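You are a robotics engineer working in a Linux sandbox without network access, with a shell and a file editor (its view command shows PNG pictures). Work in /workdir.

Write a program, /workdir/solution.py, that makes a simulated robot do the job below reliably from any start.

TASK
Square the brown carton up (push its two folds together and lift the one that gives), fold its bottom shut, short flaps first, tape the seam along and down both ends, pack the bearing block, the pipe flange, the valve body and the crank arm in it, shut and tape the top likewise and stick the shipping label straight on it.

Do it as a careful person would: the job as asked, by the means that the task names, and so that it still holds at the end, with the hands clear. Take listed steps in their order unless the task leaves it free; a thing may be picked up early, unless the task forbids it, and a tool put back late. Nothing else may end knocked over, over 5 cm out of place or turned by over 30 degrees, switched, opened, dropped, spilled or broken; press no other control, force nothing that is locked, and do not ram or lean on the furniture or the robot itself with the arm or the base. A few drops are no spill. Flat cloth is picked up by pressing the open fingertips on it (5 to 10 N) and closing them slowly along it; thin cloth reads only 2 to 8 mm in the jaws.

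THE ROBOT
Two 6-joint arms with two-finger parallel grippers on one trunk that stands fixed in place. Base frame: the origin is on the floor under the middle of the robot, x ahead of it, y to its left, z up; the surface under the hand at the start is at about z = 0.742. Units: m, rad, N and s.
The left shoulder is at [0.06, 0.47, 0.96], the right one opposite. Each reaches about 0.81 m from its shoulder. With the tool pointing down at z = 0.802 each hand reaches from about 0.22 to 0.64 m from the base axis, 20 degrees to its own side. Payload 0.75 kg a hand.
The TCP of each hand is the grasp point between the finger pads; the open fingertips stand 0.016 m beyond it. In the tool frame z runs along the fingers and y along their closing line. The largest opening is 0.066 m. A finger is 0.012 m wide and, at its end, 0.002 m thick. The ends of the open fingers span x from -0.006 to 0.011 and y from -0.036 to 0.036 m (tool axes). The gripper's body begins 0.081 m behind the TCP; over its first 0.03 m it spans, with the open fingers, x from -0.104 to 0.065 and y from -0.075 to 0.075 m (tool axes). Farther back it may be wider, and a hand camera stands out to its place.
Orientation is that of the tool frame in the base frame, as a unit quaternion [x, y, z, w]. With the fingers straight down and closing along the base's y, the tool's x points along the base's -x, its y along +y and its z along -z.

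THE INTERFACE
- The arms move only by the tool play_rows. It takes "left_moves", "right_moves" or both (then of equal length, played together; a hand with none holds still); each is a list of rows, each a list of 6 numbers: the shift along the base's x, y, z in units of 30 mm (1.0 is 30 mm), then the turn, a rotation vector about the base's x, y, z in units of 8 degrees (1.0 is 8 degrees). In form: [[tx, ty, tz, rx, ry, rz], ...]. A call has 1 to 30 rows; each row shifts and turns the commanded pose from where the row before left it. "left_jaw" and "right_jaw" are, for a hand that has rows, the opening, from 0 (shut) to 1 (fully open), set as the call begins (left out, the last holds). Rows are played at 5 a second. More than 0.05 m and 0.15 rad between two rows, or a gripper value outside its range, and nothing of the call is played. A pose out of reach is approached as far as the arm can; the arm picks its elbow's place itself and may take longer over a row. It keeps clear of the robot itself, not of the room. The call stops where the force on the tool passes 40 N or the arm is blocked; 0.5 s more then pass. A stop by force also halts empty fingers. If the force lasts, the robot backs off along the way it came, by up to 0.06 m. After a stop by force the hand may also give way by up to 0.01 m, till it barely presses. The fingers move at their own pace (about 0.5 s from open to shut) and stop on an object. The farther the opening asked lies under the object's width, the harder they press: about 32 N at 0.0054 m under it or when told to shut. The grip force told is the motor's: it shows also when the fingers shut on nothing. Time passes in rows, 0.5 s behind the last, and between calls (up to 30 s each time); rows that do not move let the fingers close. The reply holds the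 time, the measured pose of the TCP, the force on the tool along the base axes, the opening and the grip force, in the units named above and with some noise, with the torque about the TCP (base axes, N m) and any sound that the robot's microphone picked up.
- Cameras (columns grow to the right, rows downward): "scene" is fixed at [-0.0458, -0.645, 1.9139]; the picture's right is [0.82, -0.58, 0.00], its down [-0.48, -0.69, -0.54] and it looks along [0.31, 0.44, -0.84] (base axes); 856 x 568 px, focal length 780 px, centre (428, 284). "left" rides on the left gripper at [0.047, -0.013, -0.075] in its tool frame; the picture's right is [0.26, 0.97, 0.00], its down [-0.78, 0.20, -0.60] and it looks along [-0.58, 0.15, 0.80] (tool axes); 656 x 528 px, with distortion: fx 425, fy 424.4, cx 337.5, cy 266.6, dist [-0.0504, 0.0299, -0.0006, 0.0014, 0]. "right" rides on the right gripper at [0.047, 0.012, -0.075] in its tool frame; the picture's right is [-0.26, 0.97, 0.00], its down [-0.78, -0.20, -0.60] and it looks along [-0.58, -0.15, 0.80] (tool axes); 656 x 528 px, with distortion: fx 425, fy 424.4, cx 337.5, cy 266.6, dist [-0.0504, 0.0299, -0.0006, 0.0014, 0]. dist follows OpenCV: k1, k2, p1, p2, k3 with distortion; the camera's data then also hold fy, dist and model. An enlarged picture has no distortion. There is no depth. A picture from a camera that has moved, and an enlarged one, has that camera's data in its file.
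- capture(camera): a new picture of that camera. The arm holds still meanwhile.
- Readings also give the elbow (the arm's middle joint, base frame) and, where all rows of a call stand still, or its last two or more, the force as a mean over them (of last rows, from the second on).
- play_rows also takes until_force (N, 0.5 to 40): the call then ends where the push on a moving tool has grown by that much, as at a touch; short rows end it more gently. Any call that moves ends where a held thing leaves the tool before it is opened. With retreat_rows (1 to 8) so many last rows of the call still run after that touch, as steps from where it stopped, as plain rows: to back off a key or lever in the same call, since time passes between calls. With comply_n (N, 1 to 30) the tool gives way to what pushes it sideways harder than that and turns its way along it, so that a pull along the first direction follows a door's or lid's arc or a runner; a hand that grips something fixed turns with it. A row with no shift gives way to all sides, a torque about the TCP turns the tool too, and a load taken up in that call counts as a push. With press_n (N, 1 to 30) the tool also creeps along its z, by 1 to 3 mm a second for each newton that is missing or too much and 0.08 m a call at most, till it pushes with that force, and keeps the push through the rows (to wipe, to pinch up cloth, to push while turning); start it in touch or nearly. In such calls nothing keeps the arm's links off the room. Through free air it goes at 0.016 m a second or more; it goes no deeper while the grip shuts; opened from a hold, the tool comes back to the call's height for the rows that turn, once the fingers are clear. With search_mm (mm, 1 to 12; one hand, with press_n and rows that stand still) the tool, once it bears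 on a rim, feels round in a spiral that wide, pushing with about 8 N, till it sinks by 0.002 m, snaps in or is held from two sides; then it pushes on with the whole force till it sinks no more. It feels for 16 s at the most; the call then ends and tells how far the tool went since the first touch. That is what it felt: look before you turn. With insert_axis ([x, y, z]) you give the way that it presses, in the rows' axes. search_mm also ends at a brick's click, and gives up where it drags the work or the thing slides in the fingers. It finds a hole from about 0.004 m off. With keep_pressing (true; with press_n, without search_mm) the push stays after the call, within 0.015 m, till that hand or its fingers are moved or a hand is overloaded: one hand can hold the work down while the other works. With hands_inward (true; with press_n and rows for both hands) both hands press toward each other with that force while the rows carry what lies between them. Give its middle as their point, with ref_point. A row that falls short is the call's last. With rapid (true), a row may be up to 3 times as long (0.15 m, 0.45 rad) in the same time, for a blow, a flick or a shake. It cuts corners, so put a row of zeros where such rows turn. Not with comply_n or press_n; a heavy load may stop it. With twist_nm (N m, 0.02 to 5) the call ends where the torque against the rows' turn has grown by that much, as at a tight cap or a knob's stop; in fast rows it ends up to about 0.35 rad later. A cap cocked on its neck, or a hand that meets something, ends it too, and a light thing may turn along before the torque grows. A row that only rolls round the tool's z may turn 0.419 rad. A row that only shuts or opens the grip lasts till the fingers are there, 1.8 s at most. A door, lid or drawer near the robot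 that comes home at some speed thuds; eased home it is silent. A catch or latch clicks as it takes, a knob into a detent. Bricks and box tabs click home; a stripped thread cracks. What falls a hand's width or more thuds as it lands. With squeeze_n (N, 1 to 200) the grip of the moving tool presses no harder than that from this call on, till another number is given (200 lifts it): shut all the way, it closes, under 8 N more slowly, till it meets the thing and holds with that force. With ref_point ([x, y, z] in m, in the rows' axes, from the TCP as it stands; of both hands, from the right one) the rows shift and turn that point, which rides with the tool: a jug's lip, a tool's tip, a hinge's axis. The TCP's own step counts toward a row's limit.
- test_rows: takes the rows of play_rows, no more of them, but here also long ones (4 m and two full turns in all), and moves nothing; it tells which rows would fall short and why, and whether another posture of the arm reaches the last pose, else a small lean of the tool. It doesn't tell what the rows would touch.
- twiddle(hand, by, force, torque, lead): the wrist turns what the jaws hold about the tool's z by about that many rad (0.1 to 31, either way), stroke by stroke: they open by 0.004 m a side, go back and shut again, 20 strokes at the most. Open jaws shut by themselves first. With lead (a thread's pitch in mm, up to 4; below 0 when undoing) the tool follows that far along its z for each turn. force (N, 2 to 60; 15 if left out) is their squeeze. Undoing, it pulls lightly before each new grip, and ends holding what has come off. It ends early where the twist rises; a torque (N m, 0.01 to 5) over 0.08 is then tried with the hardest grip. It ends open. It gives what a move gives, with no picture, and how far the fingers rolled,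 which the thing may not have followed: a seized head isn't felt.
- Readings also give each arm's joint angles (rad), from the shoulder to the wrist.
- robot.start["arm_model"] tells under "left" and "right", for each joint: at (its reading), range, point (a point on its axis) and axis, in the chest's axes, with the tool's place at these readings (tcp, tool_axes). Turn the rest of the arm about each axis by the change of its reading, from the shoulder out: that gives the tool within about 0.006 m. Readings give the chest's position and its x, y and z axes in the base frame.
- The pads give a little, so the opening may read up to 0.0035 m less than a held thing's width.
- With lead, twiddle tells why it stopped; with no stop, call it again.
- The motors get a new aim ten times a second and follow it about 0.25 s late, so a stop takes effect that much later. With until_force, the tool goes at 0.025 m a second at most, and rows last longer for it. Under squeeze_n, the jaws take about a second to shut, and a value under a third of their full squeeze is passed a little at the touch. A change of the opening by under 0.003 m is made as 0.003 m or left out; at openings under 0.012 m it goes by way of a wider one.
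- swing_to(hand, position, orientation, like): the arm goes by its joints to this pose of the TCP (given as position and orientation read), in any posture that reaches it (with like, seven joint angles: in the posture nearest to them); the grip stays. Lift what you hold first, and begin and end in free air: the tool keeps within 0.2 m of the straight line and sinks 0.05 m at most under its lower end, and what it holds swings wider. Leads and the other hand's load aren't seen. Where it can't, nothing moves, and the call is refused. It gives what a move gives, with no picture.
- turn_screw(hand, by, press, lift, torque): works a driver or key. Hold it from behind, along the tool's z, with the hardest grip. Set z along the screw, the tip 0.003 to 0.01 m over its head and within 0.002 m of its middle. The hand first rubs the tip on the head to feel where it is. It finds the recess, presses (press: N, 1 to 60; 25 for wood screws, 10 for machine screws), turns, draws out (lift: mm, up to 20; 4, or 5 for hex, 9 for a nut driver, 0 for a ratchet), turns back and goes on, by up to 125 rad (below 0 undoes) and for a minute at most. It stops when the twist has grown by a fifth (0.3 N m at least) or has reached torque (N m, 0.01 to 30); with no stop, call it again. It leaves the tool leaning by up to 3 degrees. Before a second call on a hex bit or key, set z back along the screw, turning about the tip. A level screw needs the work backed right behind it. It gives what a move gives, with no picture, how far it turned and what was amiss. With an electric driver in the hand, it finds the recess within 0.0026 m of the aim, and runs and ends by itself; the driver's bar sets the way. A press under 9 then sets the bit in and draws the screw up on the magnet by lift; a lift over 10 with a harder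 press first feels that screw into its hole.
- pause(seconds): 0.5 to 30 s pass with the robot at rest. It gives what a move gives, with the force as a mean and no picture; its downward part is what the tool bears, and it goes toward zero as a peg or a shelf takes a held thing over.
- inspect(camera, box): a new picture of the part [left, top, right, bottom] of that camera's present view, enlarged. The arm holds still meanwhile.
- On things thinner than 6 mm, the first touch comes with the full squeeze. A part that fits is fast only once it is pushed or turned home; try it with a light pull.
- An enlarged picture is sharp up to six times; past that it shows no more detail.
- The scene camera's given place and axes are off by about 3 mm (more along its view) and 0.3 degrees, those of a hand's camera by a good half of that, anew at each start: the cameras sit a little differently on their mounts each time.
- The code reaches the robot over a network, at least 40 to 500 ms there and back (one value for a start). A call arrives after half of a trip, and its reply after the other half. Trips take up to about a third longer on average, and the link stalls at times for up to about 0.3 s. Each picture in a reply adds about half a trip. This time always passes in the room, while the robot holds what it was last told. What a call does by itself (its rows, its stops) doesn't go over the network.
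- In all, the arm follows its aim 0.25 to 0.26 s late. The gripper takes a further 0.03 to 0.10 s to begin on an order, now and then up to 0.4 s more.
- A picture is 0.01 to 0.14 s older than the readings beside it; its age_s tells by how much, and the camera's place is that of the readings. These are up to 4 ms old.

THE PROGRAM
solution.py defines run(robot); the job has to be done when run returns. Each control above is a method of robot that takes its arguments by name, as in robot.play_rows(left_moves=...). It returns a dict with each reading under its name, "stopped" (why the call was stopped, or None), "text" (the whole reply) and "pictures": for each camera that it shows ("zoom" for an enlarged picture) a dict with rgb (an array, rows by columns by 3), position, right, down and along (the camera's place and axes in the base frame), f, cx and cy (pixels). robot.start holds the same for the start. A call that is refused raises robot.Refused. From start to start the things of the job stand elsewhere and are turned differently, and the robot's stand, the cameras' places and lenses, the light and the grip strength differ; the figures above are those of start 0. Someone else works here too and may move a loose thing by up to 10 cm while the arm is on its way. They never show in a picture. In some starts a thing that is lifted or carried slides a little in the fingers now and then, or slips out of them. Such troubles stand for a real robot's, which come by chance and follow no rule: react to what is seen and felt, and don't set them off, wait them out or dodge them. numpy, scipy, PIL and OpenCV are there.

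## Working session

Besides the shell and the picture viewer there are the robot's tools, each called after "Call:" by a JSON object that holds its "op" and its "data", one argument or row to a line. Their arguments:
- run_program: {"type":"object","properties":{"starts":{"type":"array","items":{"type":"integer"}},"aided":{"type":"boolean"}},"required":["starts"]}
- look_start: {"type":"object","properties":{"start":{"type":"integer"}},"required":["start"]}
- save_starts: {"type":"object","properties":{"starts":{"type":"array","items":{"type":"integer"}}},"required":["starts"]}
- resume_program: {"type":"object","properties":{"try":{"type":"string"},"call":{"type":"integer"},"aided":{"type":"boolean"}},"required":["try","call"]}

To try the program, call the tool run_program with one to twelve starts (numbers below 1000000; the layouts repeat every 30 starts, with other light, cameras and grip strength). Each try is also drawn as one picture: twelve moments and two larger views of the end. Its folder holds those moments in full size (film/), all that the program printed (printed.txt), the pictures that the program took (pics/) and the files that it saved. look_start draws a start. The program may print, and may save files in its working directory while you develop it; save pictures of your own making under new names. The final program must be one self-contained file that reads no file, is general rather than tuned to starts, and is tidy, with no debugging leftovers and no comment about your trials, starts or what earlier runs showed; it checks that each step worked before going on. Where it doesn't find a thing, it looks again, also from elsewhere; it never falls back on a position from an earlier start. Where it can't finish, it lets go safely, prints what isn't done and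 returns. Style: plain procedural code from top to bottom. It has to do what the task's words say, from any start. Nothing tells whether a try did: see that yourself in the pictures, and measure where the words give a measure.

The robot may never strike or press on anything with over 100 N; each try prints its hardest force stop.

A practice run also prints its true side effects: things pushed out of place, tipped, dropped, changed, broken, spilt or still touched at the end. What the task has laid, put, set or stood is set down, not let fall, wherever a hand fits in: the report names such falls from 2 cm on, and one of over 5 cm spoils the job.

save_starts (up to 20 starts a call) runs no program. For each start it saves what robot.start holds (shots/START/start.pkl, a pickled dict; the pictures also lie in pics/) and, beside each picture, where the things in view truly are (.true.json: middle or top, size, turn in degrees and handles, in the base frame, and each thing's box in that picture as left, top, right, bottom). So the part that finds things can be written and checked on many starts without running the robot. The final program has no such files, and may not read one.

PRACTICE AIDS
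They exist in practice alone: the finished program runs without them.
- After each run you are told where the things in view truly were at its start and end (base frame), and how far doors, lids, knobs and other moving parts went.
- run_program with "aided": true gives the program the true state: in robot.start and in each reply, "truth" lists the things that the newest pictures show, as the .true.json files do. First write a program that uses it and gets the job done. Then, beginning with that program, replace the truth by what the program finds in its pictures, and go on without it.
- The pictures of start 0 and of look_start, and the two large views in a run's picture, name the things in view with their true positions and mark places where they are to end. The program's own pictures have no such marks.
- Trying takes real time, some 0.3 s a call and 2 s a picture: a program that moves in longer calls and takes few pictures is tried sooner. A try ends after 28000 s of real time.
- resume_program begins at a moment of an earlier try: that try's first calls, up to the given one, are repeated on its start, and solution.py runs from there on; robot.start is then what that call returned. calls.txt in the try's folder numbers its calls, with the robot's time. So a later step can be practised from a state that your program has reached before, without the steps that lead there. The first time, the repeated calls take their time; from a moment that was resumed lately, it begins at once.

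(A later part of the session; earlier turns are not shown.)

```bash
cd /workdir/src; cat flaps.py
```

```text
from things import *

# ---------------------------------------------------------------- folding the upper flaps of the standing carton

LONG_FLAP = {"left": "back", "right": "front"}
CREASE_MOMENT = {"left": 0.20, "right": 0.20, "front": 0.29, "back": 0.29}
SPRING_BACK, OVERBENT = 57 * DEG, 143
HOLD_OPENING, HOLD_PLACE, HOLD_FORCE = 0.036, -0.064, 14.0


def crease(box, wall, angle=0.0):
    """Frame on an upper flap's crease: x along it, -y out to the flap's tip, z out of its inner face."""
    return front_frame(box) @ flap_frame(wall_frames(box["fold"]), wall, -1, angle)


def flap_angle(box, wall):
    return box["flaps"].get((wall, -1), 0.0) / DEG


def with_flaps(box, degrees, *walls):
    return box | {"flaps": box["flaps"] | {(wall, -1): degrees * DEG for wall in walls}}


def solids_without(box, *walls):
    keep = [3 * k + n for k, wall in enumerate(WALLS) for n in range(3) if n != 1 or wall not in walls]
    return box_solids(box)[keep]


def room_for(T, others, opening=0.0):
    return clearance(at(T, hand_solids(opening)), others)


def over_carton(box, ahead, aside, twist):
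    """Tool axes with the fingers down and the wrist leant to the carton's far end and to its left; untwisted, the jaws close across it."""
    return rz(box["place"][2] - np.pi / 2) @ rot((-aside, ahead, 0)) @ rz(twist) @ axes(-EZ, EY)


def bending_step(box, wall, R, face, degrees, out, along=0.0, off=0.0, opening=0.0):
    """The pose at which the fingers just touch a flap's outer (-1) or inner (1) face, and the push that holds it at that angle.

    Open jaws straddle the flap and bear on it with their hind finger."""
    frame = crease(box, wall, degrees * DEG)
    hind = face * np.sign(R[:, 1] @ crease(box, wall)[:3, 2])
    T = tip_pose(at(frame, (along, -out, 0)) - hind * opening / 2 * R[:, 1], R)
    ends = at(inv(frame) @ T, hand_solids(opening)[[int(hind < 0)] if opening else [0, 1]])
    points = (ends[:, ::2, None] + np.linspace(0, 1, 25)[:, None] * (ends[:, 1::2] - ends[:, ::2])[:, :, None]).reshape(-1, 3)
    touch = min(points[points[:, 1] > -FLAP], key=lambda p: face * p[2])
    bent = np.clip(-face * (degrees - flap_angle(box, wall)) * DEG / SPRING_BACK, 0, 1)
    away = (BOARD / 2 - face * touch[2]) * frame[:3, 2] + off * crease(box, wall, max(degrees, 0) * DEG)[:3, 2]
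    return shifted(T, face * away), face * frame[:3, 2] * CREASE_MOMENT[wall] * bent / touch[1]


def remembering(make):
    """The same function of an array, keeping its last result."""
    last = {}

    def made(x):
        if last.get("x") is not x:
            last.update(x=x, result=make(x))
        return last["result"]
    return made


def come_to_flaps(S, steps, jaws, up):
    """Both hands come down from above to their first steps."""
    above = {hand: eased(hand, shifted(steps[hand][0][0], up * EZ)) for hand in HANDS}
    travel(S, **above, floor=at(above["right"], TIP)[2], jaws=jaws)
    settle(S, *HANDS, within=0.005, tries=1)
    peek(S, "above")
    move(S, *(steps[hand][0][0] for hand in HANDS), step=0.02)
    settle(S, *HANDS)
    peek(S, "start")


def short_flap_steps(box, x, marks):
    """Both hands' steps for their leans and twists, first and last, and their place on the flaps."""
    steps = {}
    for hand, (first, last) in zip(HANDS, x[:12].reshape(2, 2, 3)):
        steps[hand] = [bending_step(box, hand, over_carton(box, *(first + np.clip((a - 60) / 80, 0, 1) * (last - first))), -1, a, x[13], SIDE[hand] * x[12], off)
                       for a, off in marks]
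    return steps


def plan_short_flaps(box):
    others, angles = solids_without(box, "left", "right"), (0, 50, 80, 110, OVERBENT)
    poses = remembering(lambda x: {hand: [T for T, _ in steps] for hand, steps in short_flap_steps(box, x, [(a, 0.0) for a in angles]).items()})

    def gripping(x):
        normals = np.abs([crease(box, hand, angles[k] * DEG)[:3, 2] @ poses(x)[hand][k][:3, :3] for hand in HANDS for k in (2, 4)])
        return [(x[13] - 0.03) / 0.004, (0.05 - x[13]) / 0.004, (0.6 - normals[:, 0].max()) / 0.1, (0.85 - normals[:, 1].max()) / 0.08,
                (0.6 - np.abs(np.diff(x[:12].reshape(2, 2, 3), axis=1)).max()) / 0.1]

    starts = [np.append(vec(*turns) * DEG, (along, 0.035)) for *turns, along in (
        (-25, 9, 288, 0, 13, 265, 3, 3, 274, -2, 14, 273, 0.034), (-28, 5, 92, -1, -7, 92, -8, -10, 91, 0, -8, 86, -0.011),
        (-25, 1, 248, 0, -3, 271, 8, -17, 67, -1, -9, 88, 0.022), (-23, 0, 274, 1, 3, 269, 4, -19, 289, 0, -6, 269, 0.037))]
    x, score = climb(starts, [0.06, 0.06, 0.12] * 4 + [0.006, 0.002], gripping, lambda x: [ease(hand, poses(x)[hand])[0] / 0.5 for hand in HANDS],
                     lambda x: [room_for(T, others) / 0.008 for hand in HANDS for T in poses(x)[hand][2:]],
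                     lambda x: [room_for(A, at(B, hand_solids(0.0))) / 0.015 for A, B in zip(poses(x)["left"][1:], poses(x)["right"][1:])])
    note("short plan", score, x[:12] / DEG, x[12:])
    return x


def fold_short_flaps(S, box):
    """The hands fold a short flap each, against one another, and bend it far in, since it springs back."""
    x, first = plan_short_flaps(box), min(0.0, *(flap_angle(box, hand) for hand in HANDS))
    steps = short_flap_steps(box, x, [(first, 0.018), (first, 0.003)] + [(a, 0.0) for a in range(OVERBENT, int(first) + 5, -11)[::-1]] + [(OVERBENT, 0.0)] * 3)
    come_to_flaps(S, steps, {hand: 0.0 for hand in HANDS}, 0.085)
    bear_along(S, {hand: steps[hand][1:] for hand in HANDS})
    peek(S, "bent")
    behind = max(np.linalg.norm(lag(S, hand)[:3]) for hand in HANDS)
    note("bent", [(S["push"][hand], lag(S, hand)[:3] * 1000) for hand in HANDS])
    rest(S, 10)
    steps = short_flap_steps(with_flaps(box, 85, *HANDS), x, [(125, 0.0), (108, 0.0), (90, 0.002), (75, 0.01)])
    bear_along(S, steps, most=0.0)
    move(S, *(eased(hand, shifted(S["aim"][hand], 0.10 * EZ), 0.59) for hand in HANDS), step=0.02)
    peek(S, "free")
    if behind > 0.016:
        raise Trouble("the fingers didn't get down into the carton")


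def left_flap_step(box, x, degrees, out=FLAP - HOLD_OPENING / 2, off=0.0):
    """The left jaws straddle their flap, so that they end with a finger on each long flap."""
    return bending_step(box, "back", over_carton(box, x[0], 0, x[1]), -1, degrees, out - min(degrees, 0) / 5000, -HOLD_PLACE, off, HOLD_OPENING)


def low_on_left_flap(box):
    """The lowest place on the left flap at which the jaws still straddle it."""
    return max(0.025, FLAP - (HOLD_OPENING - 0.008) / np.sin(max(flap_angle(box, "back"), 1) * DEG))


def right_flap_step(box, x, degrees, off=0.0):
    return bending_step(box, "front", over_carton(box, *x[2:5]), -1, degrees, x[5] - min(degrees, 0) / 3000, HOLD_PLACE + x[6], off * (1.3 - min(degrees, 0) / 30))


def plan_long_flaps(box):
    low = low_on_left_flap(box)
    poses = remembering(lambda x: {"left": [left_flap_step(box, x, *mark)[0] for mark in ((flap_angle(box, "back"), low, 0.01), (max(10, flap_angle(box, "back")), low), (60,), (90,))],
                                   "right": [right_flap_step(box, x, *mark)[0] for mark in ((flap_angle(box, "front"), 0.01), (60,), (90,), (90,))]})
    starts = [np.append(vec(-45, left, 10, -40, right) * DEG, (0.04, 0.004)) for left in (0, 180) for right in range(0, 360, 45)]
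    x, score = climb(starts, (0, 0, 0.08, 0.08, 0.15, 0.002, 0.003),
                     lambda x: [(x[5] - 0.034) / 0.006, (0.014 - abs(x[6])) / 0.007, (0.62 - abs(poses(x)["right"][-1][2, 0])) / 0.1, (0.95 - np.hypot(*x[2:4])) / 0.1],
                     lambda x: [ease(hand, poses(x)[hand])[0] / 0.5 for hand in HANDS],
                     lambda x: [room_for(A, at(B, hand_solids(0.0)), HOLD_OPENING) / 0.012 for A, B in zip(poses(x)["left"][1:], poses(x)["right"][1:])])
    note("long plan", score, x[:5] / DEG, x[5:])
    return x


def angles_up_to(first, last):
    return np.linspace(first, last, max(2, int((last - first) / 11)) + 1)[1:]


def fold_long_flaps(S, box):
    """The right hand folds its flap against the left one, low on the other flap; then it holds the carton down, and the left hand folds and holds both."""
    x, left, right, low = plan_long_flaps(box), flap_angle(box, "back"), flap_angle(box, "front"), low_on_left_flap(box)
    steps = {"left": [left_flap_step(box, x, left, low, off) for off in (0.011, 0.001)], "right": [right_flap_step(box, x, right, off) for off in (0.011, 0.001)]}
    stops = [left_flap_step(box, x, degrees, low) for degrees in np.arange(left, max(left, 0) + 15)]
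    for degrees in (*angles_up_to(right, 90), 90):
        steps["right"].append(right_flap_step(box, x, degrees))
        steps["left"].append(next((stop for stop in stops if np.hypot(*stop[1][:2]) >= 0.8 * np.hypot(*steps["right"][-1][1][:2])), stops[-1]))
    come_to_flaps(S, steps, {"left": HOLD_OPENING, "right": 0.0}, 0.085)
    bear_along(S, {hand: steps[hand][1:] for hand in HANDS}, most=4.0)
    S["push"] = {"left": np.zeros(3), "right": -HOLD_FORCE * EZ}
    move(S, [left_flap_step(box, x, left, *mark)[0] for mark in ((low, 0.004), (FLAP - HOLD_OPENING / 2, 0.004))], S["aim"]["right"], step=0.008)
    peek(S, "right down")
    bear_along(S, {"left": [left_flap_step(box, x, degrees) for degrees in (*angles_up_to(left, 90), 90)]}, most=4.0)
    S["push"] = {"left": -HOLD_FORCE * EZ, "right": np.zeros(3)}
    move(S, [S["aim"]["left"]] * 3, S["aim"]["right"])
    go(S, "right", shifted(S["aim"]["right"], 0.06 * EZ - 0.04 * S["aim"]["right"][:3, 2]), step=0.015)
    note("held", lag(S, "left") * 1000)
    peek(S, "held")


def hold_long_flaps(S, box):
    """The left hand comes down on the shut flaps."""
    T = left_flap_step(box, plan_long_flaps(box), 90)[0]
    travel(S, left=shifted(T, 0.05 * EZ), floor=at(T, TIP)[2] + 0.05, jaws={"left": HOLD_OPENING})
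    go(S, "left", shifted(T, 0.012 * EZ))
    settle(S, "left")
    S["push"]["left"] = -HOLD_FORCE * EZ
    go(S, "left", T, step=0.003)


def swinging_steps(box, x, last, shares):
    steps = {}
    for hand, turn in zip(HANDS, x.reshape(2, 3)):
        first = flap_angle(box, LONG_FLAP[hand])
        steps[hand] = [bending_step(box, LONG_FLAP[hand], over_carton(box, *turn), -np.sign(last), first + share * (last - first), 0.054, off=off) for share, off in shares]
    return steps


def swing_long_flaps(S, box, last):
    """Bend both long flaps to an angle, outward or inward, and let them spring back."""
    poses = remembering(lambda x: {hand: [T for T, _ in steps] for hand, steps in swinging_steps(box, x, last, [(0, 0.01), (1, 0.0)]).items()})
    lean = 10 if last < 0 else 30
    starts = [vec(0, lean, left, 0, -lean, right) * DEG for left in (90, -90) for right in (90, -90)]
    x, score = climb(starts, [0.06, 0.06, 0.12] * 2, lambda x: [ease(hand, poses(x)[hand])[0] / 0.5 for hand in HANDS],
                     lambda x: [room_for(poses(x)[hand][0], solids_without(box, "front", "back")) / 0.01 for hand in HANDS],
                     lambda x: [room_for(A, at(B, hand_solids(0.0))) / 0.02 for A, B in zip(poses(x)["left"], poses(x)["right"])])
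    note("swing plan", score, x / DEG)
    steps = swinging_steps(box, x, last, [(0, 0.01)] + [(share, 0.0) for share in np.linspace(0, 1, 7)] + [(1, 0.0)])
    come_to_flaps(S, steps, {hand: 0.0 for hand in HANDS}, 0.065)
    bear_along(S, {hand: steps[hand][1:] for hand in HANDS}, most=3.0)
    peek(S, "swung")
    S["push"] = {hand: np.zeros(3) for hand in HANDS}
    move(S, *([steps[hand][5][0], steps[hand][3][0], shifted(steps[hand][1][0], 0.06 * EZ)] for hand in HANDS), step=0.015)
    peek(S, "free")
```

```bash
cd /workdir; ls runs/103_start64 | grep f_ | tr '\n' ' '; grep -n "^r \|^grip\|^edge\|^near" runs/103_start64/log.txt | sed -n '/edge/,/near/p' | cut -c1-120; grep "carton is\|calibrated" runs/103_start64/log.txt | head -12
```

```text
f_001.png f_002.png f_003.png f_004.png f_005.png f_006.png f_007.png f_008.png f_009.png f_010.png f_011.png f_012.png f_013.png f_014.png f_015.png f_016.png f_017.png f_018.png f_019.png f_020.png f_021.png f_022.png f_023.png f_024.png f_025.png f_026.png f_027.png f_028.png f_029.png f_030.png f_031.png f_032.png f_033.png f_034.png f_035.png f_036.png f_037.png f_038.png f_039.png f_040.png f_041.png f_042.png f_043.png f_044.png f_045.png f_046.png f_047.png 182:edge [0.388, 0.009, 0.868] 154.0 90 fbf=90 kbf=90 lbf=90 lw=88 rbf=90
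183:grip [0.4038, -0.1409, 0.1414] [-0.4659, 0.3159, 0.6563] 49.9619 [[-5.3, 422, 143], [-9.8, 443, 139], [0.3, 390, 137
184:r 137 -5 -7 L-77 P 0.0 0.0 lag 1 -5 4 [y 4 yaw -2]
185:r 125 -5 -7 L-77 P -1.0 -0.0 lag 7 -1 -2 [y 2 yaw -2]
186:r 125 -5 -7 L-77 P -3.4 -0.0 lag 13 -2 -4 [y 3 yaw -3] rip
187:r 125 -5 -16 L-75 P -3.4 -0.6 lag 13 -4 -4 [y 4 yaw -3]
188:r 125 -6 -24 L-74 P -3.4 -1.0 lag 14 -5 -3 [y 3 yaw -3]
189:r 125 -8 -33 L-72 P -3.4 -1.2 lag 14 -4 -1 [y 2 yaw -3]
190:r 125 -8 -43 L-71 P -3.4 -1.3 lag 14 -5 0 [y 2 yaw -3]
191:r 137 -5 -10 L-76 P 0.0 0.0 lag -1 -1 1 [y 1 yaw -1]
192:grip [-0.0089, -0.0113, 0.0403] [-0.6254, -0.0821, 0.7162] 50.045 [[-4.9, 425, 117], [-8.8, 431, 113], [-0.1, 379, 1
193:r 137 -17 -10 L-76 P 0.0 0.0 lag -1 -1 1 [y -12 yaw -1]
194:r 125 -17 -10 L-76 P -1.2 -0.0 lag 8 -3 -2 [y -10 yaw -2]
195:r 125 -17 -10 L-76 P -3.9 -0.0 lag 14 -4 -4 [y -8 yaw -3]
196:r 125 -17 -19 L-75 P -3.9 -0.6 lag 14 -5 -3 [y -7 yaw -3]
197:r 125 -19 -27 L-73 P -3.9 -0.9 lag 14 -4 -2 [y -9 yaw -3]
198:r 125 -20 -37 L-72 P -3.9 -1.0 lag 14 -4 -1 [y -10 yaw -3]
199:r 125 -20 -46 L-70 P -3.9 -1.1 lag 14 -6 -1 [y -10 yaw -3]
200:r 137 -17 -10 L-76 P 0.0 0.0 lag -1 -1 2 [y -12 yaw -1]
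201:grip [0.4446, -0.1202, 0.006] [-0.3415, 0.1434, 0.4925] 49.9006 [[-5.1, 424, 124], [-8.0, 429, 121], [0.1, 360, 115]
202:r 137 7 -10 L-76 P 0.0 0.0 lag -2 1 1 [y 12 yaw -1]
203:r 125 7 -10 L-76 P -1.2 -0.0 lag 7 -2 -1 [y 14 yaw -2]
204:r 125 7 -10 L-76 P -3.9 -0.0 lag 13 -3 -3 [y 14 yaw -2]
205:r 125 7 -19 L-75 P -3.9 -0.6 lag 13 -4 -5 [y 17 yaw -3]
206:r 125 4 -27 L-73 P -3.9 -1.0 lag 13 -3 -3 [y 14 yaw -3]
207:r 125 4 -37 L-72 P -3.9 -1.2 lag 13 -4 -2 [y 14 yaw -3]
208:r 125 3 -46 L-70 P -3.9 -1.4 lag 13 -4 0 [y 13 yaw -3]
209:r 137 7 -10 L-76 P 0.0 0.0 lag -1 -1 1 [y 13 yaw -1]
210:grip [-0.0755, -0.3366, 0.1062] [-0.4751, -0.6788, 0.5738] 50.5764 [[-4.5, 413, 138], [-7.5, 426, 136], [-0.7, 371, 
211:r 137 -5 -10 L-76 P 0.0 0.0 lag -1 -1 -1 [y 1 yaw -1]
212:r 125 -5 -10 L-76 P -1.4 -0.0 lag 10 -1 -3 [y 3 yaw -3]
213:r 125 -5 -10 L-76 P -4.6 -0.0 lag 13 -3 -4 [y 4 yaw -3]
214:r 125 -5 -19 L-75 P -4.6 -0.6 lag 13 -4 -5 [y 5 yaw -3]
215:r 125 -7 -27 L-73 P -4.6 -1.1 lag 14 -6 -3 [y 4 yaw -3]
216:r 125 -9 -37 L-72 P -4.6 -1.4 lag 13 -7 -2 [y 5 yaw -4]
217:r 125 -10 -46 L-70 P -4.6 -1.5 lag 14 -5 -1 [y 1 yaw -3] rip
218:r 125 -10 -50 L-70 P -4.6 -1.6 lag 14 -6 -2 [y 2 yaw -3]
219:near [0.389, 0.009, 0.868] 154.0 90 fbf=90 kbf=90 lbf=90 lw=88 rbf=90
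calibrated [0.3778, 0.0586, 0.1343] [0.69, 0.99, 1.0, 0.93, 0.94, 0.98, 1.0, 0.91, 0.98, 0.94, 0.88, 0.92, 1.0] [0.2591, 0.2941, -0.4431, -2.5866, -0.0555, -0.7676] [0.8053, 0.2912, -0.5668, -2.1027, -1.6862, -4.8055]
carton is lying [0.3877, -0.0169] [7.9, 1.6] 0.71
carton is lying [0.383, -0.02] [6.7, 93.2] 0.67
carton is bottom up [0.357, -0.056] [61.9, 92.8, 3.7, 0.1, 0.4, 3.4] 0.72
carton is bottom up [0.3551, -0.0579] [62.2, 93.4, 1.9, 85.1, -2.9, 86.0] 0.69
carton is bottom up [0.3559, -0.0559] [64.2, 91.8, 85.8, 94.7] 0.58
carton is bottom up [0.3524, -0.0551] [64.0, 88.5, 83.5, 84.6] 0.64
carton is bottom up [0.3524, -0.0551] [64.0, 88.5, 83.5, 84.6] 0.64
carton is bottom up [0.3577, -0.0536] [64.4, 91.7, 85.4, 79.4] 0.65
carton is bottom up [0.3539, -0.0529] [64.2, 88.3, 80.7, 81.8] 0.67
carton is bottom up [0.3538, -0.057] [64.3, 88.7, 75.9, 83.6] 0.68
carton is bottom up [0.3572, -0.0551] [64.4, 91.2, 85.7, 81.4] 0.63
```

```bash
cd /workdir/src; cat vision.py
```

```text
from geom import *

# ---------------------------------------------------------------- pictures

# The calibration: shift and turn of the scene camera, then for each arm six joint offsets and its camera's shift and turn.
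ERRORS_AT = {"left": 6, "right": 18}
ARM_SPREAD = np.concatenate([vec(0.8, 0.5, 0.6, 2.5, 2.0, 2.5) * DEG, np.full(3, 0.002), np.full(3, 0.2 * DEG)])
ERRORS_SPREAD = np.concatenate([np.full(3, 0.004), np.full(3, 0.3 * DEG), ARM_SPREAD, ARM_SPREAD])
BOX_CORNERS = np.array([[i, j, k] for i in (0, 1) for j in (0, 1) for k in (0, 1)], float)
BOX_EDGES = [(a, a + b) for a in range(8) for b in (1, 2, 4) if not a & b]


def block(low, high):
    return np.asarray(low, float) + BOX_CORNERS * (np.asarray(high, float) - low)


def make_view(S, camera, picture, reply):
    """A picture without distortion, with its camera's true pose and a mask of what the robot hides."""
    rgb = picture["rgb"]
    f, cx, cy = float(picture["f"]), float(picture["cx"]), float(picture["cy"])
    if "dist" in picture:
        K = np.array([[f, 0, cx], [0, picture["fy"], cy], [0, 0, 1]])
        rgb = cv2.undistort(rgb, K, np.asarray(picture["dist"], float), None,
                            np.array([[f, 0, cx], [0, f, cy], [0, 0, 1]]))
    u, _, vt = np.linalg.svd(np.column_stack([picture["right"], picture["down"], picture["along"]]))
    soft = cv2.GaussianBlur(rgb.astype(np.float32), (0, 0), 0.7)
    log = np.log(soft + 6)
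    view = {"camera": camera, "rgb": rgb, "soft": soft, "f": f, "c": vec(cx, cy), "read": pose(picture["position"], u @ vt),
            "red": log[..., 0] - log[..., 1], "blue": log[..., 2] - log[..., 1], "light": log[..., 1],
            "jitter": np.repeat([0.0005, 0.0008] if camera == "scene" else [0.001, 0.004], 3)}
    if camera != "scene":
        view["joints"] = read_joints(reply, camera)
    view["T"] = camera_pose(view, S["errors"])[0]
    hidden = np.zeros(rgb.shape[:2], np.uint8)
    for hand in HANDS:
        k = ERRORS_AT[hand]
        solids = robot_solids(hand, read_joints(reply, hand) + S["errors"][k:k + 6], reply[hand + "_grip_width"])
        for solid in solids[:2] if hand == camera else solids:
            paint(hidden, view, solid)
    view["hidden"] = cv2.dilate(hidden, np.ones((9, 9), np.uint8))
    return view


def read_joints(reply, hand):
    return np.delete(np.array(reply[hand + "_joint angles"], float), 2)


def project(view, points, T=None):
    T = view["T"] if T is None else T
    q = (np.asarray(points, float) - T[:3, 3]) @ T[:3, :3]
    return q[..., :2] / np.maximum(q[..., 2:], 0.005) * view["f"] + view["c"]


def back_project(view, pixels, z):
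    rays = np.concatenate([(np.asarray(pixels, float) - view["c"]) / view["f"], np.ones(np.shape(pixels)[:-1] + (1,))], -1)
    rays = rays @ view["T"][:3, :3].T
    return view["T"][:3, 3] + rays * ((z - view["T"][2, 3]) / rays[..., 2:])


def paint(mask, view, points, T=None, value=1):
    """Fill the outline of a convex solid, cut off just in front of the camera."""
    T = view["T"] if T is None else T
    depth = (points - T[:3, 3]) @ T[:3, 2] - 0.012
    if depth.max() <= 0:
        return
    if depth.min() < 0:
        a, b, da, db = points[depth > 0], points[depth <= 0], depth[depth > 0], depth[depth <= 0]
        share = (da[:, None] / (da[:, None] - db[None]))[..., None]
        points = np.vstack([a, (a[:, None] + share * (b[None] - a[:, None])).reshape(-1, 3)])
    uv = np.clip(project(view, points, T), -30000, 30000)
    cv2.fillConvexPoly(mask, cv2.convexHull(np.round(uv * 8).astype(np.int32)), value, cv2.LINE_8, 3)


def sample(image, uv):
    uv = np.asarray(uv, np.float32)
    flat = uv.reshape(-1, 1, 2)
    parts = [cv2.remap(image, flat[i:i + 30000], None, cv2.INTER_LINEAR, borderMode=cv2.BORDER_REPLICATE)
             for i in range(0, len(flat), 30000)]
    return np.concatenate(parts).reshape(uv.shape[:-1] + image.shape[2:])


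def ramp(x, low, high):
    return np.clip((x - low) / (high - low), 0, 1).astype(np.float32)


def colour(view, name):
    if name not in view:
        r, b = view["red"], view["blue"]
        if name == "card":
            view[name] = ramp(r - b, 0.18, 0.42) * ramp(r, 0.0, 0.1)
        elif name == "not bench":
            view[name] = ramp(r, -0.32, -0.12)
        elif name == "pale":
            view[name] = np.log(view["soft"].min(2) + 6)
    return view[name]


def finger_solids(width):
    solids = []
    for s in (1, -1):
        tip = block((-0.002, -0.001, 0.017), (0.011, 0.004, 0.017))[::2]
        root = block((-0.020, -0.001, -0.060), (0.028, 0.028, -0.060))[::2]
        solids.append((np.vstack([tip, root]) + vec(0, width / 2, 0)) * vec(1, s, 1))
    return solids


def outline_samples(view, T, solids, spacing):
    """Points on the outline of a set of blocks: corner numbers, the share between them and the outward normal."""
    h, w = view["hidden"].shape
    mask = np.zeros((h, w), np.uint8)
    for solid in solids:
        paint(mask, view, solid, T)
    corners = solids.reshape(-1, 3)
    ahead = (corners - T[:3, 3]) @ T[:3, 2] > 0.02
    uv = project(view, corners, T)
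    found = []
    for k in range(len(solids)):
        own = uv[8 * k:8 * k + 8]
        for a, b in BOX_EDGES:
            d = own[b] - own[a]
            length = np.hypot(*d)
            if length < spacing or not (ahead[8 * k + a] and ahead[8 * k + b]):
                continue
            n = vec(d[1], -d[0]) / length
            off = ((own - own[a]) @ n)[ahead[8 * k:8 * k + 8]]
            if off.max() > 1e-3:
                if off.min() < -1e-3:
                    continue
                n = -n
            count = min(int(length / spacing), 200)
            share = (np.arange(count) + 0.5) / count
            found.append(np.column_stack([np.full(count, 8 * k + a), np.full(count, 8 * k + b), share, np.tile(n, (count, 1))]))
    if not found:
        return np.zeros((0, 5))
    s = np.vstack(found)
    p = project(view, edge_points(corners, s), T)
    keep = (p[:, 0] > 4) & (p[:, 0] < w - 5) & (p[:, 1] > 4) & (p[:, 1] < h - 5)
    s, p = s[keep], p[keep]
    keep = np.ones(len(s), bool)
    for step in (1.8, 3.5):
        q = np.round(p + step * s[:, 3:]).astype(int)
        keep &= mask[q[:, 1], q[:, 0]] == 0
    q = np.round(p).astype(int)
    return s[keep & (view["hidden"][q[:, 1], q[:, 0]] == 0)]


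def line_samples(view, T, lines, spacing):
    """The same for lines that run anticlockwise round a face that is turned to the camera."""
    h, w = view["hidden"].shape
    d = np.diff(project(view, lines, T), axis=1)[:, 0]
    length = np.hypot(*d.T) + 1e-9
    counts = np.clip(np.round(length / spacing), 1, 100).astype(int)
    k = np.repeat(np.arange(len(lines)), counts)
    share = np.concatenate([(np.arange(count) + 0.5) / count for count in counts])
    s = np.column_stack([2 * k, 2 * k + 1, share, -d[k, 1] / length[k], d[k, 0] / length[k]])
    p = project(view, edge_points(lines.reshape(-1, 3), s), T)
    keep = (p[:, 0] > 4) & (p[:, 0] < w - 5) & (p[:, 1] > 4) & (p[:, 1] < h - 5)
    q = np.round(p[keep]).astype(int)
    return s[keep][view["hidden"][q[:, 1], q[:, 0]] == 0]


def edge_points(corners, s):
    a, b = corners[s[:, 0].astype(int)], corners[s[:, 1].astype(int)]
    return a + s[:, 2:3] * (b - a)


def find_edges(view, name, p, n, span):
    """Along each normal, the offset of the nearest clear step from the colour to anything else, and its strength."""
    steps = np.arange(-int(span) - 3, int(span) + 3.01, 1.0)
    line = p[:, None] + steps[None, :, None] * n[:, None]
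    score = sample(colour(view, name), line)
    hidden = sample(view["hidden"].astype(np.float32), line)
    fall = (score[:, :-6] + score[:, 1:-5] + score[:, 2:-4] - score[:, 4:-2] - score[:, 5:-1] - score[:, 6:]) / 3
    fall *= (hidden[:, :-6] + hidden[:, 6:]) < 0.01
    best = np.argmax(fall * (1 - 0.35 * np.abs(steps[3:-3]) / span), 1)
    strength = fall[np.arange(len(p)), best]
    offset = steps[3:-3][best]
    fine = np.arange(-3, 3.01, 0.5)
    rgb = sample(view["soft"], p[:, None] + (offset[:, None] + fine)[..., None] * n[:, None])
    slope = np.linalg.norm(rgb[:, 2:] - rgb[:, :-2], axis=2) ** 3 + 1e-6
    return offset + (slope @ fine[1:-1]) / slope.sum(1), strength


def camera_pose(view, errors):
    """Where the camera truly is, and how each calibration number shifts and turns it."""
    J = np.zeros((6, len(errors)))
    if view["camera"] == "scene":
        J[:, :6] = np.eye(6)
        T = view["read"]
        return pose(T[:3, 3] + errors[:3], rot(errors[3:6]) @ T[:3, :3]), J
    hand, k = view["camera"], ERRORS_AT[view["camera"]]
    tool, points, dirs = arm_chain(hand, view["joints"] + errors[k:k + 6])
    mount = inv(arm_chain(hand, view["joints"])[0]) @ view["read"]
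    T = tool @ pose(mount[:3, 3] + errors[k + 6:k + 9], rot(errors[k + 9:k + 12]) @ mount[:3, :3])
    J[:3, k:k + 6] = np.cross(dirs, T[:3, 3] - points).T
    J[3:, k:k + 6] = dirs.T
    J[:3, k + 6:k + 9] = J[3:, k + 9:k + 12] = tool[:3, :3]
    return T, J


def fit_outlines(S, model, start, sigma, views, spans=(24, 14, 8, 5, 4), spacing=6, learn=False):
    """Fit the numbers of a model to the outlines seen in the views; model(x) is a list of (colour, blocks or lines).

    Returns the numbers, their spread and, for each view, the count of outline points and of those that agree
    with the picture. With learn, the calibration is fitted along with the model and kept."""
    start, sigma = np.asarray(start, float), np.asarray(sigma, float)
    n, m = len(start), len(S["errors"]) if learn else 0
    centre = np.concatenate([start, S["errors"][:m], np.zeros(6 * len(views))])
    prior = np.diag(np.concatenate([sigma, np.ones(m)] + [v["jitter"] for v in views]) ** -2.0)
    prior[n:n + m, n:n + m] = np.linalg.inv(S["errors cov"])[:m, :m]
    z, H, counts = centre.copy(), prior, np.zeros((len(views), 2), int)
    for span in spans:
        groups = model(z[:n])
        nudged = [model(z[:n] + 1e-3 * sigma * e) for e in np.eye(n)]
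        rows, misses, trusts, owners = [], [], [], []
        for i, view in enumerate(views):
            T, chain = camera_pose(view, z[n:n + m] if learn else S["errors"])
            own = slice(n + m + 6 * i, n + m + 6 * i + 6)
            T = view["T"] = pose(T[:3, 3] + z[own][:3], rot(z[own][3:]) @ T[:3, :3])
            for g, (name, solids) in enumerate(groups):
                s = (line_samples if solids.shape[1] == 2 else outline_samples)(view, T, solids, spacing)
                if not len(s):
                    continue
                X = edge_points(solids.reshape(-1, 3), s)
                p, normal = project(view, X), s[:, 3:]
                offset, strength = find_edges(view, name, p, normal, span * max(1.0, view["f"] / 1100))
                depth = (X - T[:3, 3]) @ T[:3, 2]
                slope = np.column_stack([normal * view["f"], -np.sum(normal * (p - view["c"]), 1)]) / depth[:, None] @ T[:3, :3].T
                J = np.zeros((len(s), len(z)))
                for k in range(n):
                    J[:, k] = np.sum(slope * (edge_points(nudged[k][g][1].reshape(-1, 3), s) - X), 1) / (1e-3 * sigma[k])
                J[:, own] = -np.hstack([slope, np.cross(X - T[:3, 3], slope)])
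                J[:, n:n + m] = J[:, own] @ chain[:, :m]
                coarse = max(1.0, view["f"] / 1100)
                rows.append(J / coarse)
                misses.append(-offset / coarse)
                trusts.append(ramp(strength, 0.2, 0.5))
                owners.append(np.full(len(s), i))
        if not rows:
            break
        J, r, trust, owner = np.vstack(rows), np.concatenate(misses), np.concatenate(trusts), np.concatenate(owners)
        step = np.zeros(len(z))
        for scale in np.maximum(span / vec(1.5, 2.5, 3.5, 4.5), 0.8):
            weight = trust / (1 + ((r + J @ step) / scale) ** 2) ** 2 / (4 * scale ** 2)
            H = J.T @ (weight[:, None] * J) + prior
            step = -np.linalg.solve(H, J.T @ (weight * r) + prior @ (z - centre))
        z = z + step
        good = (np.abs(r + J @ step) < 2.0) & (trust > 0.3)
        counts = np.array([[np.sum(owner == i), np.sum(good[owner == i])] for i in range(len(views))])
    cov = np.linalg.inv(H)
    if learn:
        S["errors"], S["errors cov"] = z[n:n + m], cov[n:n + m, n:n + m]
    return z[:n], np.sqrt(np.diag(cov)[:n]), counts


def ground_map(view, image, z, xs, ys):
    """An image of the view laid on the level z, and where that level is seen."""
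    X, Y = np.meshgrid(xs, ys, indexing="ij")
    points = np.stack([X, Y, np.full_like(X, z)], -1)
    uv = project(view, points).astype(np.float32)
    seen = cv2.remap(1 - view["hidden"], uv, None, cv2.INTER_NEAREST) > 0
    seen &= (points - view["T"][:3, 3]) @ view["T"][:3, 2] > 0.03
    return cv2.remap(image, uv, None, cv2.INTER_LINEAR), seen


def robot_solids(hand, q, width):
    """Rough blocks round an arm, for telling which parts of a picture it hides."""
    tool, points, dirs = arm_chain(hand, q)
    solids = [at(tool, s) for s in finger_solids(width)]
    solids.append(at(tool, block((-0.045, -0.078, -0.125), (0.045, 0.078, -0.058))))
    solids.append(at(tool, block((-0.125, -0.030, -0.150), (0.070, 0.035, -0.060))))
    solids.append(at(tool, block((-0.050, -0.045, -0.230), (0.045, 0.045, -0.110))))
    for a, b in ((points[1], points[2]), (points[2], points[3])):
        solids.append(at(pose(a, axes(b - a, dirs[1])), block((-0.06, -0.05, -0.04), (0.045, 0.05, np.linalg.norm(b - a) + 0.02))))
    solids.append(shoulder(hand) + block((-0.10, -0.10, -0.13), (0.10, 0.10, 0.03)))
    return solids


# ---------------------------------------------------------------- the carton

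LENGTH, WIDTH, BOARD, FLAP = 0.220, 0.150, 0.0035, 0.0764
HALF_LONG, HALF_SHORT = 0.0506, 0.0468
WALLS = ("front", "right", "back", "left")


def wall_frames(fold):
    """Frames on the walls' inner faces: x along the wall, y towards the top flaps, z into the carton.

    The carton's own frame lies in the middle of the front wall's inner face."""
    frames, T = {}, pose((-LENGTH / 2, 0, 0))
    for k, wall in enumerate(WALLS):
        size = WIDTH if k % 2 else LENGTH
        frames[wall] = T @ pose((size / 2, 0, 0))
        T = T @ pose((size, 0, 0), ry(-(np.pi - fold if k % 2 else fold)))
    return frames


def flap_frame(frames, wall, end, angle):
    """Frame on a flap's crease, with end * y running out to its tip; end is -1 for the bottom, 1 for the top."""
    half = HALF_SHORT if wall in ("left", "right") else HALF_LONG
    return frames[wall] @ pose((0, end * half, -BOARD / 2), rot(EX * end * angle))


def carton_solids(T, fold, flaps):
    frames, solids = wall_frames(fold), []
    for k, wall in enumerate(WALLS):
        size, half = (WIDTH / 2, HALF_SHORT) if k % 2 else (LENGTH / 2, HALF_LONG)
        solids.append(at(T @ frames[wall], block((-size, -half, -BOARD), (size, half, 0))))
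        for end in (-1, 1):
            solids.append(at(T @ flap_frame(frames, wall, end, flaps.get((wall, end), 0.0)),
                             block((-size + 0.0025, 0, -BOARD / 2), (size - 0.0025, end * FLAP, BOARD / 2))))
    return np.array(solids)
```

View /workdir/runs/103_start64/f_033.png

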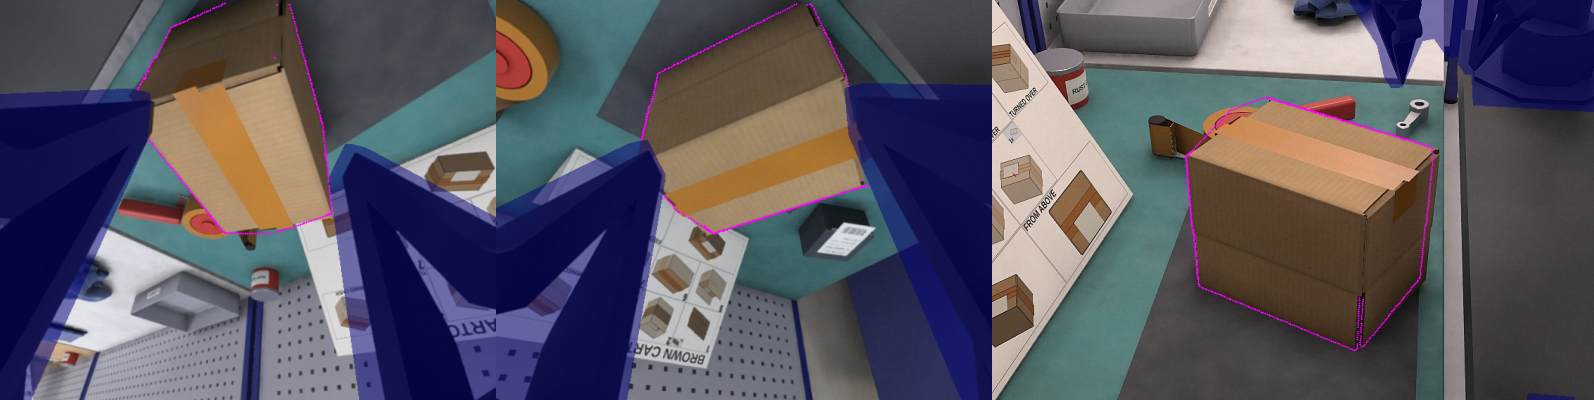

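```bash
cd /workdir; for r in runs/103_start{81,82,62} runs/102_start{45,54} runs/100_start30; do echo $r; grep "^r \|^grip\|^edge\|^near\|^tape\|^far\|^middle\|^stood" $r/log.txt | awk '/^stood/{printf "\n"} /^grip/{printf "[g%.0f] ", $8; next} /^r /{ if ($7+0!=0 || $8+0!=0) { if ($5=="L-77"||$5~/L-7[0-9]/) printf "(%s z%s %s %s,%s%s) ", $3,$4,$7,$10,$12,($NF=="rip"?" R":"") ; else if ($NF=="rip") printf "R"; else printf "." } ; next} /^tape/{print; next} {printf " %s ", $1}' | cut -c1-900; done
```

```text
runs/103_start81

 stood [g38] [g38] .R.R.R far [g39] .R.R.R.R.R.R.R. middle R.R.R.R.R edge [g39] (-5 z-7 -1.0 3,-0 R) (-5 z-7 -3.4 5,-2) (-5 z-16 -3.4 5,-1) (-8 z-24 -3.4 5,-2 R) (-9 z-33 -3.4 5,0) (-9 z-43 -3.4 6,1 R)  near [g38] ....[g43] taped [0.455, 0.004, 0.868] 151.0 90 fbf=90 kbf=90 lbf=91 lw=88 rbf=92
tape [0.35, 0.31, 0.41, 0.8, 0.79, 0.79, 0.77, 0.76, 0.76, 0.75, 0.76, 0.76, 0.77, 0.76, 0.67, 0.99, 0.91, 0.86]
tape [nan, nan, nan, 0.01, 0.01, 0.0, 0.02, 0.04, -0.03, -0.0, -0.06, -0.04, 0.06, nan, nan, nan, -0.02, -0.03]

 stood [g39] [g39] R..[g43] ..R..R far [g45] .R.R.R..RR.R.R. middle .R.R.R.R.R edge [g45] (-17 z-7 -1.0 5,-1 R) (-17 z-7 -3.4 6,-3) (-17 z-16 -3.4 7,-2) (-20 z-24 -3.4 7,-3 R) (-22 z-33 -3.4 7,-3) (-22 z-43 -3.4 7,-1) (-23 z-50 -3.4 7,1) [g45] (-29 z-24 -1.2 5,-2) (-29 z-24 -3.9 6,-4) (-29 z-33 -3.9 6,-6) (-31 z-42 -3.9 7,-2) (-32 z-50 -3.9 7,-1) [g46] (-5 z-24 -1.2 6,-3) (-5 z-24 -3.9 7,-4) (-5 z-33 -3.9 8,-8) (-6 z-42 -3.9 8,-4) (-8 z-50 -3.9 8,-4 R)  near [g45] R[g48] taped [0.447, 0.037, 0.794] -27.0 90 ftf=90 ktf=90 ltf=90 lw=88 rtf=90
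tape [0.75, 0.63, 0.54, 0.8, 0.78, 0.77, 0.74, 0.75, 0.74, 0.73, 0.75, 0.75, 0.74, 0.66, 0.68, 0.7, 0.72, 0.77]
runs/103_start82

 stood [g42] [g43] .R.R.R far [g44] .R.R.R.R.R.R.R. middle R.R.R.R.R edge [g45] (-5 z-7 -1.0 5,-2) (-5 z-7 -3.4 7,-3 R) (-5 z-16 -3.4 7,-3) (-7 z-24 -3.4 7,-3) (-9 z-33 -3.4 8,-0) (-8 z-43 -3.4 8,-1) [g44] (-17 z-10 -1.2 6,-1) (-17 z-10 -3.9 6,-3) (-17 z-19 -3.9 6,-4) (-19 z-27 -3.9 7,-2 R) (-20 z-37 -3.9 8,-0) (-20 z-46 -3.9 8,-1 R)  near [g43] ....[g50] taped [0.4, 0.01, 0.868] 152.0 90 fbf=90 kbf=90 lbf=90 lw=87 rbf=94
tape [0.48, 0.45, 0.45, 0.71, 0.73, 0.73, 0.72, 0.72, 0.72, 0.72, 0.74, 0.73, 0.74, 0.73, 0.69, 0.86, 0.75, 0.66]
tape [nan, nan, nan, -0.29, -0.01, -0.04, -0.03, -0.0, 0.01, -0.01, -0.0, 0.03, 0.07, nan, nan, nan, nan, nan]

 stood [g40] [g41] R..R.R far [g43] .R.R.R.R.R.R.R. middle .RR.R..R.R edge [g43] (-5 z-7 -1.0 6,-2) (-5 z-7 -3.4 6,-4 R) (-5 z-16 -3.4 7,-8) (-6 z-24 -3.4 7,-1) (-7 z-33 -3.4 7,-3) (-7 z-43 -3.4 7,-0 R) (-6 z-50 -3.4 7,-5)  near [g43] ....[g50] taped [0.375, 0.034, 0.794] -26.0 90 ftf=90 ktf=90 ltf=90 lw=88 rtf=92
tape [nan, 0.61, 0.54, 0.82, 0.72, 0.73, 0.73, 0.72, 0.71, 0.71, 0.73, 0.73, 0.73, 0.75, 0.68, 0.71, 0.59, 0.54]
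runs/103_start62

 stood [g30] [g30] ..[g30] ..[g31] .R.R.R far [g32] .R.R.R.R.R.R.R. middle R.R.R.R.R edge [g33] (7 z-7 -1.0 8,-1) (7 z-7 -3.4 8,-3 R) (7 z-16 -3.4 8,-3) (3 z-24 -3.4 9,-5) (1 z-33 -3.4 9,-2) (1 z-43 -3.4 9,0) [g33] (-5 z-10 -1.2 8,-1) (-5 z-10 -3.9 9,-2) (-5 z-19 -3.9 9,-7) (-6 z-27 -3.9 9,-3 R) (-6 z-37 -3.9 9,-1) (-7 z-46 -3.9 9,-0 R)  near [g33] ....[g38] taped [0.403, 0.007, 0.868] 153.0 90 fbf=90 kbf=90 lbf=90 lw=87 rbf=91
tape [0.55, 0.52, 0.51, 0.61, 0.7, 0.7, 0.72, 0.72, 0.73, 0.75, 0.75, 0.76, 0.77, 0.76, 0.82, 0.91, 0.89, 0.91]
tape [nan, nan, nan, -0.11, -0.01, -0.01, -0.02, -0.0, -0.0, -0.02, -0.02, -0.02, 0.04, -0.01, -0.06, -0.01, -0.01, -0.01]

 stood [g33] [g35] .R.R.R far [g37] .R.R.R.R.R.R.R. middle R.R.R.R.R edge [g36] (-5 z-7 -1.0 6,-2) (-5 z-7 -3.4 7,-4 R) (-5 z-16 -3.4 7,-4) (-6 z-24 -3.4 7,-5 R) (-7 z-33 -3.4 7,-0) (-8 z-43 -3.4 7,0 R)  near [g37] ....[g39] taped [0.395, 0.039, 0.794] -28.0 90 ftf=90 ktf=90 ltf=90 lw=89 rtf=90
tape [0.76, 0.71, 0.66, 0.73, 0.7, 0.71, 0.72, 0.73, 0.75, 0.75, 0.77, 0.77, 0.78, 0.78, 0.7, 0.75, 0.73, 0.7]
runs/102_start45

 stood [g37] [g37] .R.R.R far [g37] .R.R.R.R.R.R.R. middle R.R..R.RR edge [g37] (-5 z-7 -1.0 5,-1 R) (-5 z-7 -3.4 6,-2) (-5 z-16 -3.4 6,-3) (-6 z-24 -3.4 7,-2 R) (-6 z-33 -3.4 7,-1) (-7 z-43 -3.4 7,-1 R)  near [g37] ....[g39] taped [0.405, 0.008, 0.868] 150.0 90 fbf=90 kbf=90 lbf=90 lw=87 rbf=90
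tape [0.52, 0.42, 0.37, 0.63, 0.72, 0.71, 0.72, 0.73, 0.76, 0.77, 0.77, 0.78, 0.78, 0.78, 0.83, 0.81, 0.78, 0.75]
tape [nan, nan, nan, -0.07, -0.0, -0.01, 0.01, 0.01, -0.02, -0.01, -0.01, -0.01, -0.02, nan, nan, nan, nan, nan]

 stood [g39] [g40] R..R.R far [g41] .R.R.R.R.R.R.R. middle R.R.R.R.R edge [g40] (-5 z-7 -1.0 5,-3 R) (-5 z-7 -3.4 5,-5) (-5 z-16 -3.4 5,-6) (-5 z-24 -3.4 5,-3 R) (-5 z-33 -3.4 6,-2) (-5 z-43 -3.4 6,-1 R)  near [g39] R[g41] taped [0.371, 0.03, 0.794] -23.0 90 ftf=90 ktf=90 ltf=90 lw=89 rtf=91
tape [nan, 0.62, 0.6, 0.78, 0.73, 0.73, 0.76, 0.77, 0.77, 0.77, 0.77, 0.76, 0.76, 0.77, 0.72, 0.88, 0.77, 0.73]
runs/102_start54

 stood [g40] [g40] R..R.R far [g43] .R.R.R.R.R.R.R. middle R.R.R.R.R edge [g42] (-5 z-7 -1.0 2,-3 R) (-5 z-7 -3.4 2,-5) (-5 z-16 -3.4 3,-5) (-5 z-24 -3.4 4,-3 R) (-7 z-33 -3.4 4,-1) (-8 z-43 -3.4 4,1 R)  near [g41] ....[g47] taped [0.456, 0.004, 0.868] 151.0 90 fbf=90 kbf=90 lbf=90 lw=88 rbf=90
tape [0.43, 0.36, 0.35, 0.67, 0.66, 0.67, 0.66, 0.66, 0.66, 0.67, 0.69, 0.71, 0.7, 0.61, 0.62, 0.7, 0.69, 0.68]
tape [nan, nan, nan, 0.0, -0.0, -0.01, 0.0, 0.01, -0.01, -0.01, -0.06, -0.02, 0.07, nan, nan, nan, nan, nan]

 stood [g41] [g42] .R.[g46] ..R..R far [g50] .R.R..R.R.R.R.R middle .R.R.R....[g51] ......[g51] ...RR edge [g50] (-5 z-7 -1.0 2,-5 R) (-5 z-7 -3.4 7,-11 R) (-5 z-16 -3.4 7,-19) (-5 z-24 -3.4 4,-22) (-3 z-33 -3.4 0,-20) (-2 z-43 -3.4 -1,-26) (0 z-50 -3.4 -2,-32) [g54] (-17 z-10 -1.2 7,13 R) (-17 z-10 -3.9 7,12) (-17 z-19 -3.9 8,11) (-19 z-27 -3.9 8,6) (-21 z-37 -3.9 8,2) (-22 z-46 -3.9 8,1 R) (-23 z-50 -3.9 9,-1)  near [g49] R[g47] taped [0.445, 0.04, 0.794] -29.0 90 ftf=90 ktf=90 ltf=90 lw=88 rtf=90
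tape [0.65, 0.6, 0.54, 0.72, 0.69, 0.71, 0.71, 0.71, 0.7, 0.71, 0.74, 0.75, 0.75, 0.74, 0.65, 0.7, 0.69, 0.67]
runs/100_start30

 stood [g37] [g35] .R.R.R far [g36] .R.R.R.R.R.R.R. middle R.R.R.R.R edge [g37] (-5 z-7 -1.0 4,0 R) (-5 z-7 -3.4 5,-1) (-5 z-16 -3.4 5,-4) (-6 z-24 -3.4 5,-1 R) (-7 z-33 -3.4 6,-1) (-6 z-43 -3.4 6,2 R)  near [g37] ....[g46] taped [0.456, 0.006, 0.868] 152.0 90 fbf=90 kbf=90 lbf=90 lw=88 rbf=95
tape [0.45, 0.36, 0.32, 0.66, 0.68, 0.68, 0.69, 0.69, 0.7, 0.72, 0.73, 0.73, 0.74, 0.73, 0.62, 0.65, 0.6, 0.58]
tape [nan, nan, nan, -0.01, 0.01, 0.0, -0.01, 0.02, 0.02, 0.01, 0.0, -0.0, 0.06, 0.0, nan, 0.01, -0.02, -0.01]

 stood [g37] [g37] .R.R.R far [g39] .R.R.R.R.R.R.R. middle .RR.R.R.R edge [g39] (-5 z-7 -1.0 5,-4 R) (-5 z-7 -3.4 5,-5) (-5 z-16 -3.4 5,-8) (-5 z-24 -3.4 6,-2 R) (-6 z-33 -3.4 6,0) (-7 z-43 -3.4 6,-1 R)  near [g39] ....[g45] taped [0.449, 0.054, 0.794] -25.0 90 ftf=90 ktf=90 ltf=90 lw=89 rtf=90
tape [0.62, 0.56, 0.49, 0.69, 0.69, 0.71, 0.71, 0.71, 0.7, 0.73, 0.73, 0.74, 0.74, 0.74, 0.61, 0.62, 0.63, 0.62]
```

```bash
cd /workdir; ls runs/103_start64/pics | head -30; ls runs/103_start64/pics | wc -l; grep "^r " runs/103_start82/log.txt | tail -12 | cut -c1-100; for r in runs/10[023]_start*; do echo $r $(grep calibrated $r/log.txt | cut -d'[' -f3 | cut -c1-40) "|" $(grep "carton is" $r/log.txt | awk '{print $NF}' | tr '\n' ' '); done
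```

```text
000_left.json
000_left.png
000_right.json
000_right.png
000_scene.json
000_scene.png
005_scene.json
005_scene.png
006_left.json
006_left.png
007_right.json
007_right.png
011_zoom.json
011_zoom.png
015_left.json
015_left.png
019_left.json
019_left.png
023_left.json
023_left.png
027_left.json
027_left.png
032_left.json
032_left.png
036_left.json
036_left.png
041_right.json
041_right.png
045_right.json
045_right.png
228
r 125 -5 -7 L-77 P -3.4 -0.0 lag 6 -1 -4 [y 151 yaw 0] rip
r 125 -5 -16 L-75 P -3.4 -0.6 lag 7 -2 -8 [y 153 yaw 0]
r 125 -6 -24 L-74 P -3.4 -1.3 lag 7 -3 -1 [y 152 yaw 0]
r 125 -7 -33 L-72 P -3.4 -1.4 lag 7 -2 -3 [y 150 yaw 0]
r 125 -7 -43 L-71 P -3.4 -1.6 lag 7 -1 -0 [y 150 yaw 0] rip
r 125 -6 -50 L-70 P -3.4 -1.7 lag 7 -1 -5 [y 150 yaw 0]
r 125 -5 -58 L-62 P -3.0 -1.0 lag 8 -2 -3 [y 153 yaw 0]
r 125 -5 -58 L-52 P -3.0 -1.0 lag 9 -2 -3 [y 150 yaw 0]
r 125 -5 -58 L-46 P -3.0 -1.0 lag 10 -3 -2 [y 150 yaw 0]
r 125 -5 -58 L-41 P -3.0 -1.0 lag 10 -3 -1 [y 151 yaw 0] snap
r 160 -5 -58 L-41 P 0.0 0.0 lag 4 -0 -1 [y 147 yaw 1]
r 150 24 50 L-30 P 0.0 0.0 lag -1 4 0 [y 177 t90]
runs/100_start30 1.0, 0.98, 0.99, 0.99, 0.99, 0.93, 0.71, | 0.92 0.88 0.88 0.82 0.69 0.74 0.86 0.89 0.86 0.87 0.87 0.86 0.87 0.82 0.88 0.95 0.93 0.88 0.82
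runs/100_start32 1.0, 0.95, 0.99, 0.91, 0.88, 0.98, 0.98, | 0.94 0.93 0.87 0.9 0.84 0.83 0.84 0.85 0.82 0.92 0.91 0.87 0.88 0.88 0.88 0.88 0.89 0.87 0.88
runs/100_start33 1.0, 1.0, 0.95, 0.99, 0.91, 0.89, 0.99, | 0.93 0.9 0.88 0.86 0.82 0.78 0.8 0.82 0.84 0.84 0.84
runs/100_start34 1.0, 1.0, 0.99, 0.94, 0.99, 0.98, 1.0, 0 | 0.87 0.88 0.88 0.87 0.87 0.87 0.88
runs/102_start45 0.95, 0.93, 0.9, 0.95, 0.84, 0.94, 0.99, | 0.95 0.99 0.99 0.99 0.85 0.93 0.88 0.89 0.88 0.85 0.82 0.82 0.82 0.82 0.82 0.81 0.87 0.85 1.0 0.89 0.87 0.78
runs/102_start51 0.97, 0.93, 0.99, 0.95, 0.99, 0.91, 1.0, | 0.99 0.99 0.99 0.92 0.87 0.85 0.84 0.84 0.84
runs/102_start52 0.98, 0.97, 0.99, 0.95, 0.91, 0.92, 0.99 | 0.93 0.87 0.94 0.85 0.84 0.86 0.85
runs/102_start54 1.0, 0.97, 1.0, 0.99, 0.94, 0.93, 0.99, | 0.94 0.99 0.88 0.88 0.91 0.94 0.89 0.89 0.91 0.89 0.88 0.88 0.9 0.9 0.91 0.89 0.96 0.93 0.91 0.86
runs/103_start62 0.98, 0.94, 0.99, 0.88, 0.9, 0.97, 0.99, | 0.95 0.93 0.83 0.92 0.88 0.97 0.86 0.85 0.86 0.78 0.81 0.82 0.82 0.81 0.86 0.84 0.94 0.88 0.85 0.78
runs/103_start64 0.69, 0.99, 1.0, 0.93, 0.94, 0.98, 1.0, | 0.71 0.67 0.72 0.69 0.58 0.64 0.64 0.65 0.67 0.68 0.63 0.64 0.64 0.65 0.68 0.64 0.65 0.64 0.68 0.65 0.65 0.65 0.64 0.66 0.65 0.65 0.65 0.63 0.66 0.65
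runs/103_start81 0.99, 0.93, 1.0, 0.94, 0.93, 0.95, 1.0, | 0.97 0.99 0.88 0.89 0.83 0.73 0.77 0.85 0.9 0.86 0.84 0.84 0.84 0.85 0.88 0.88 0.95 0.91 0.87 0.87
runs/103_start82 0.99, 0.97, 0.98, 0.93, 0.92, 0.99, 0.98 | 0.92 0.87 0.93 0.87 0.78 0.82 0.86 0.83 0.83 0.83 0.82 0.82 0.84 0.87 0.86 0.99 0.88 0.89 0.78
```

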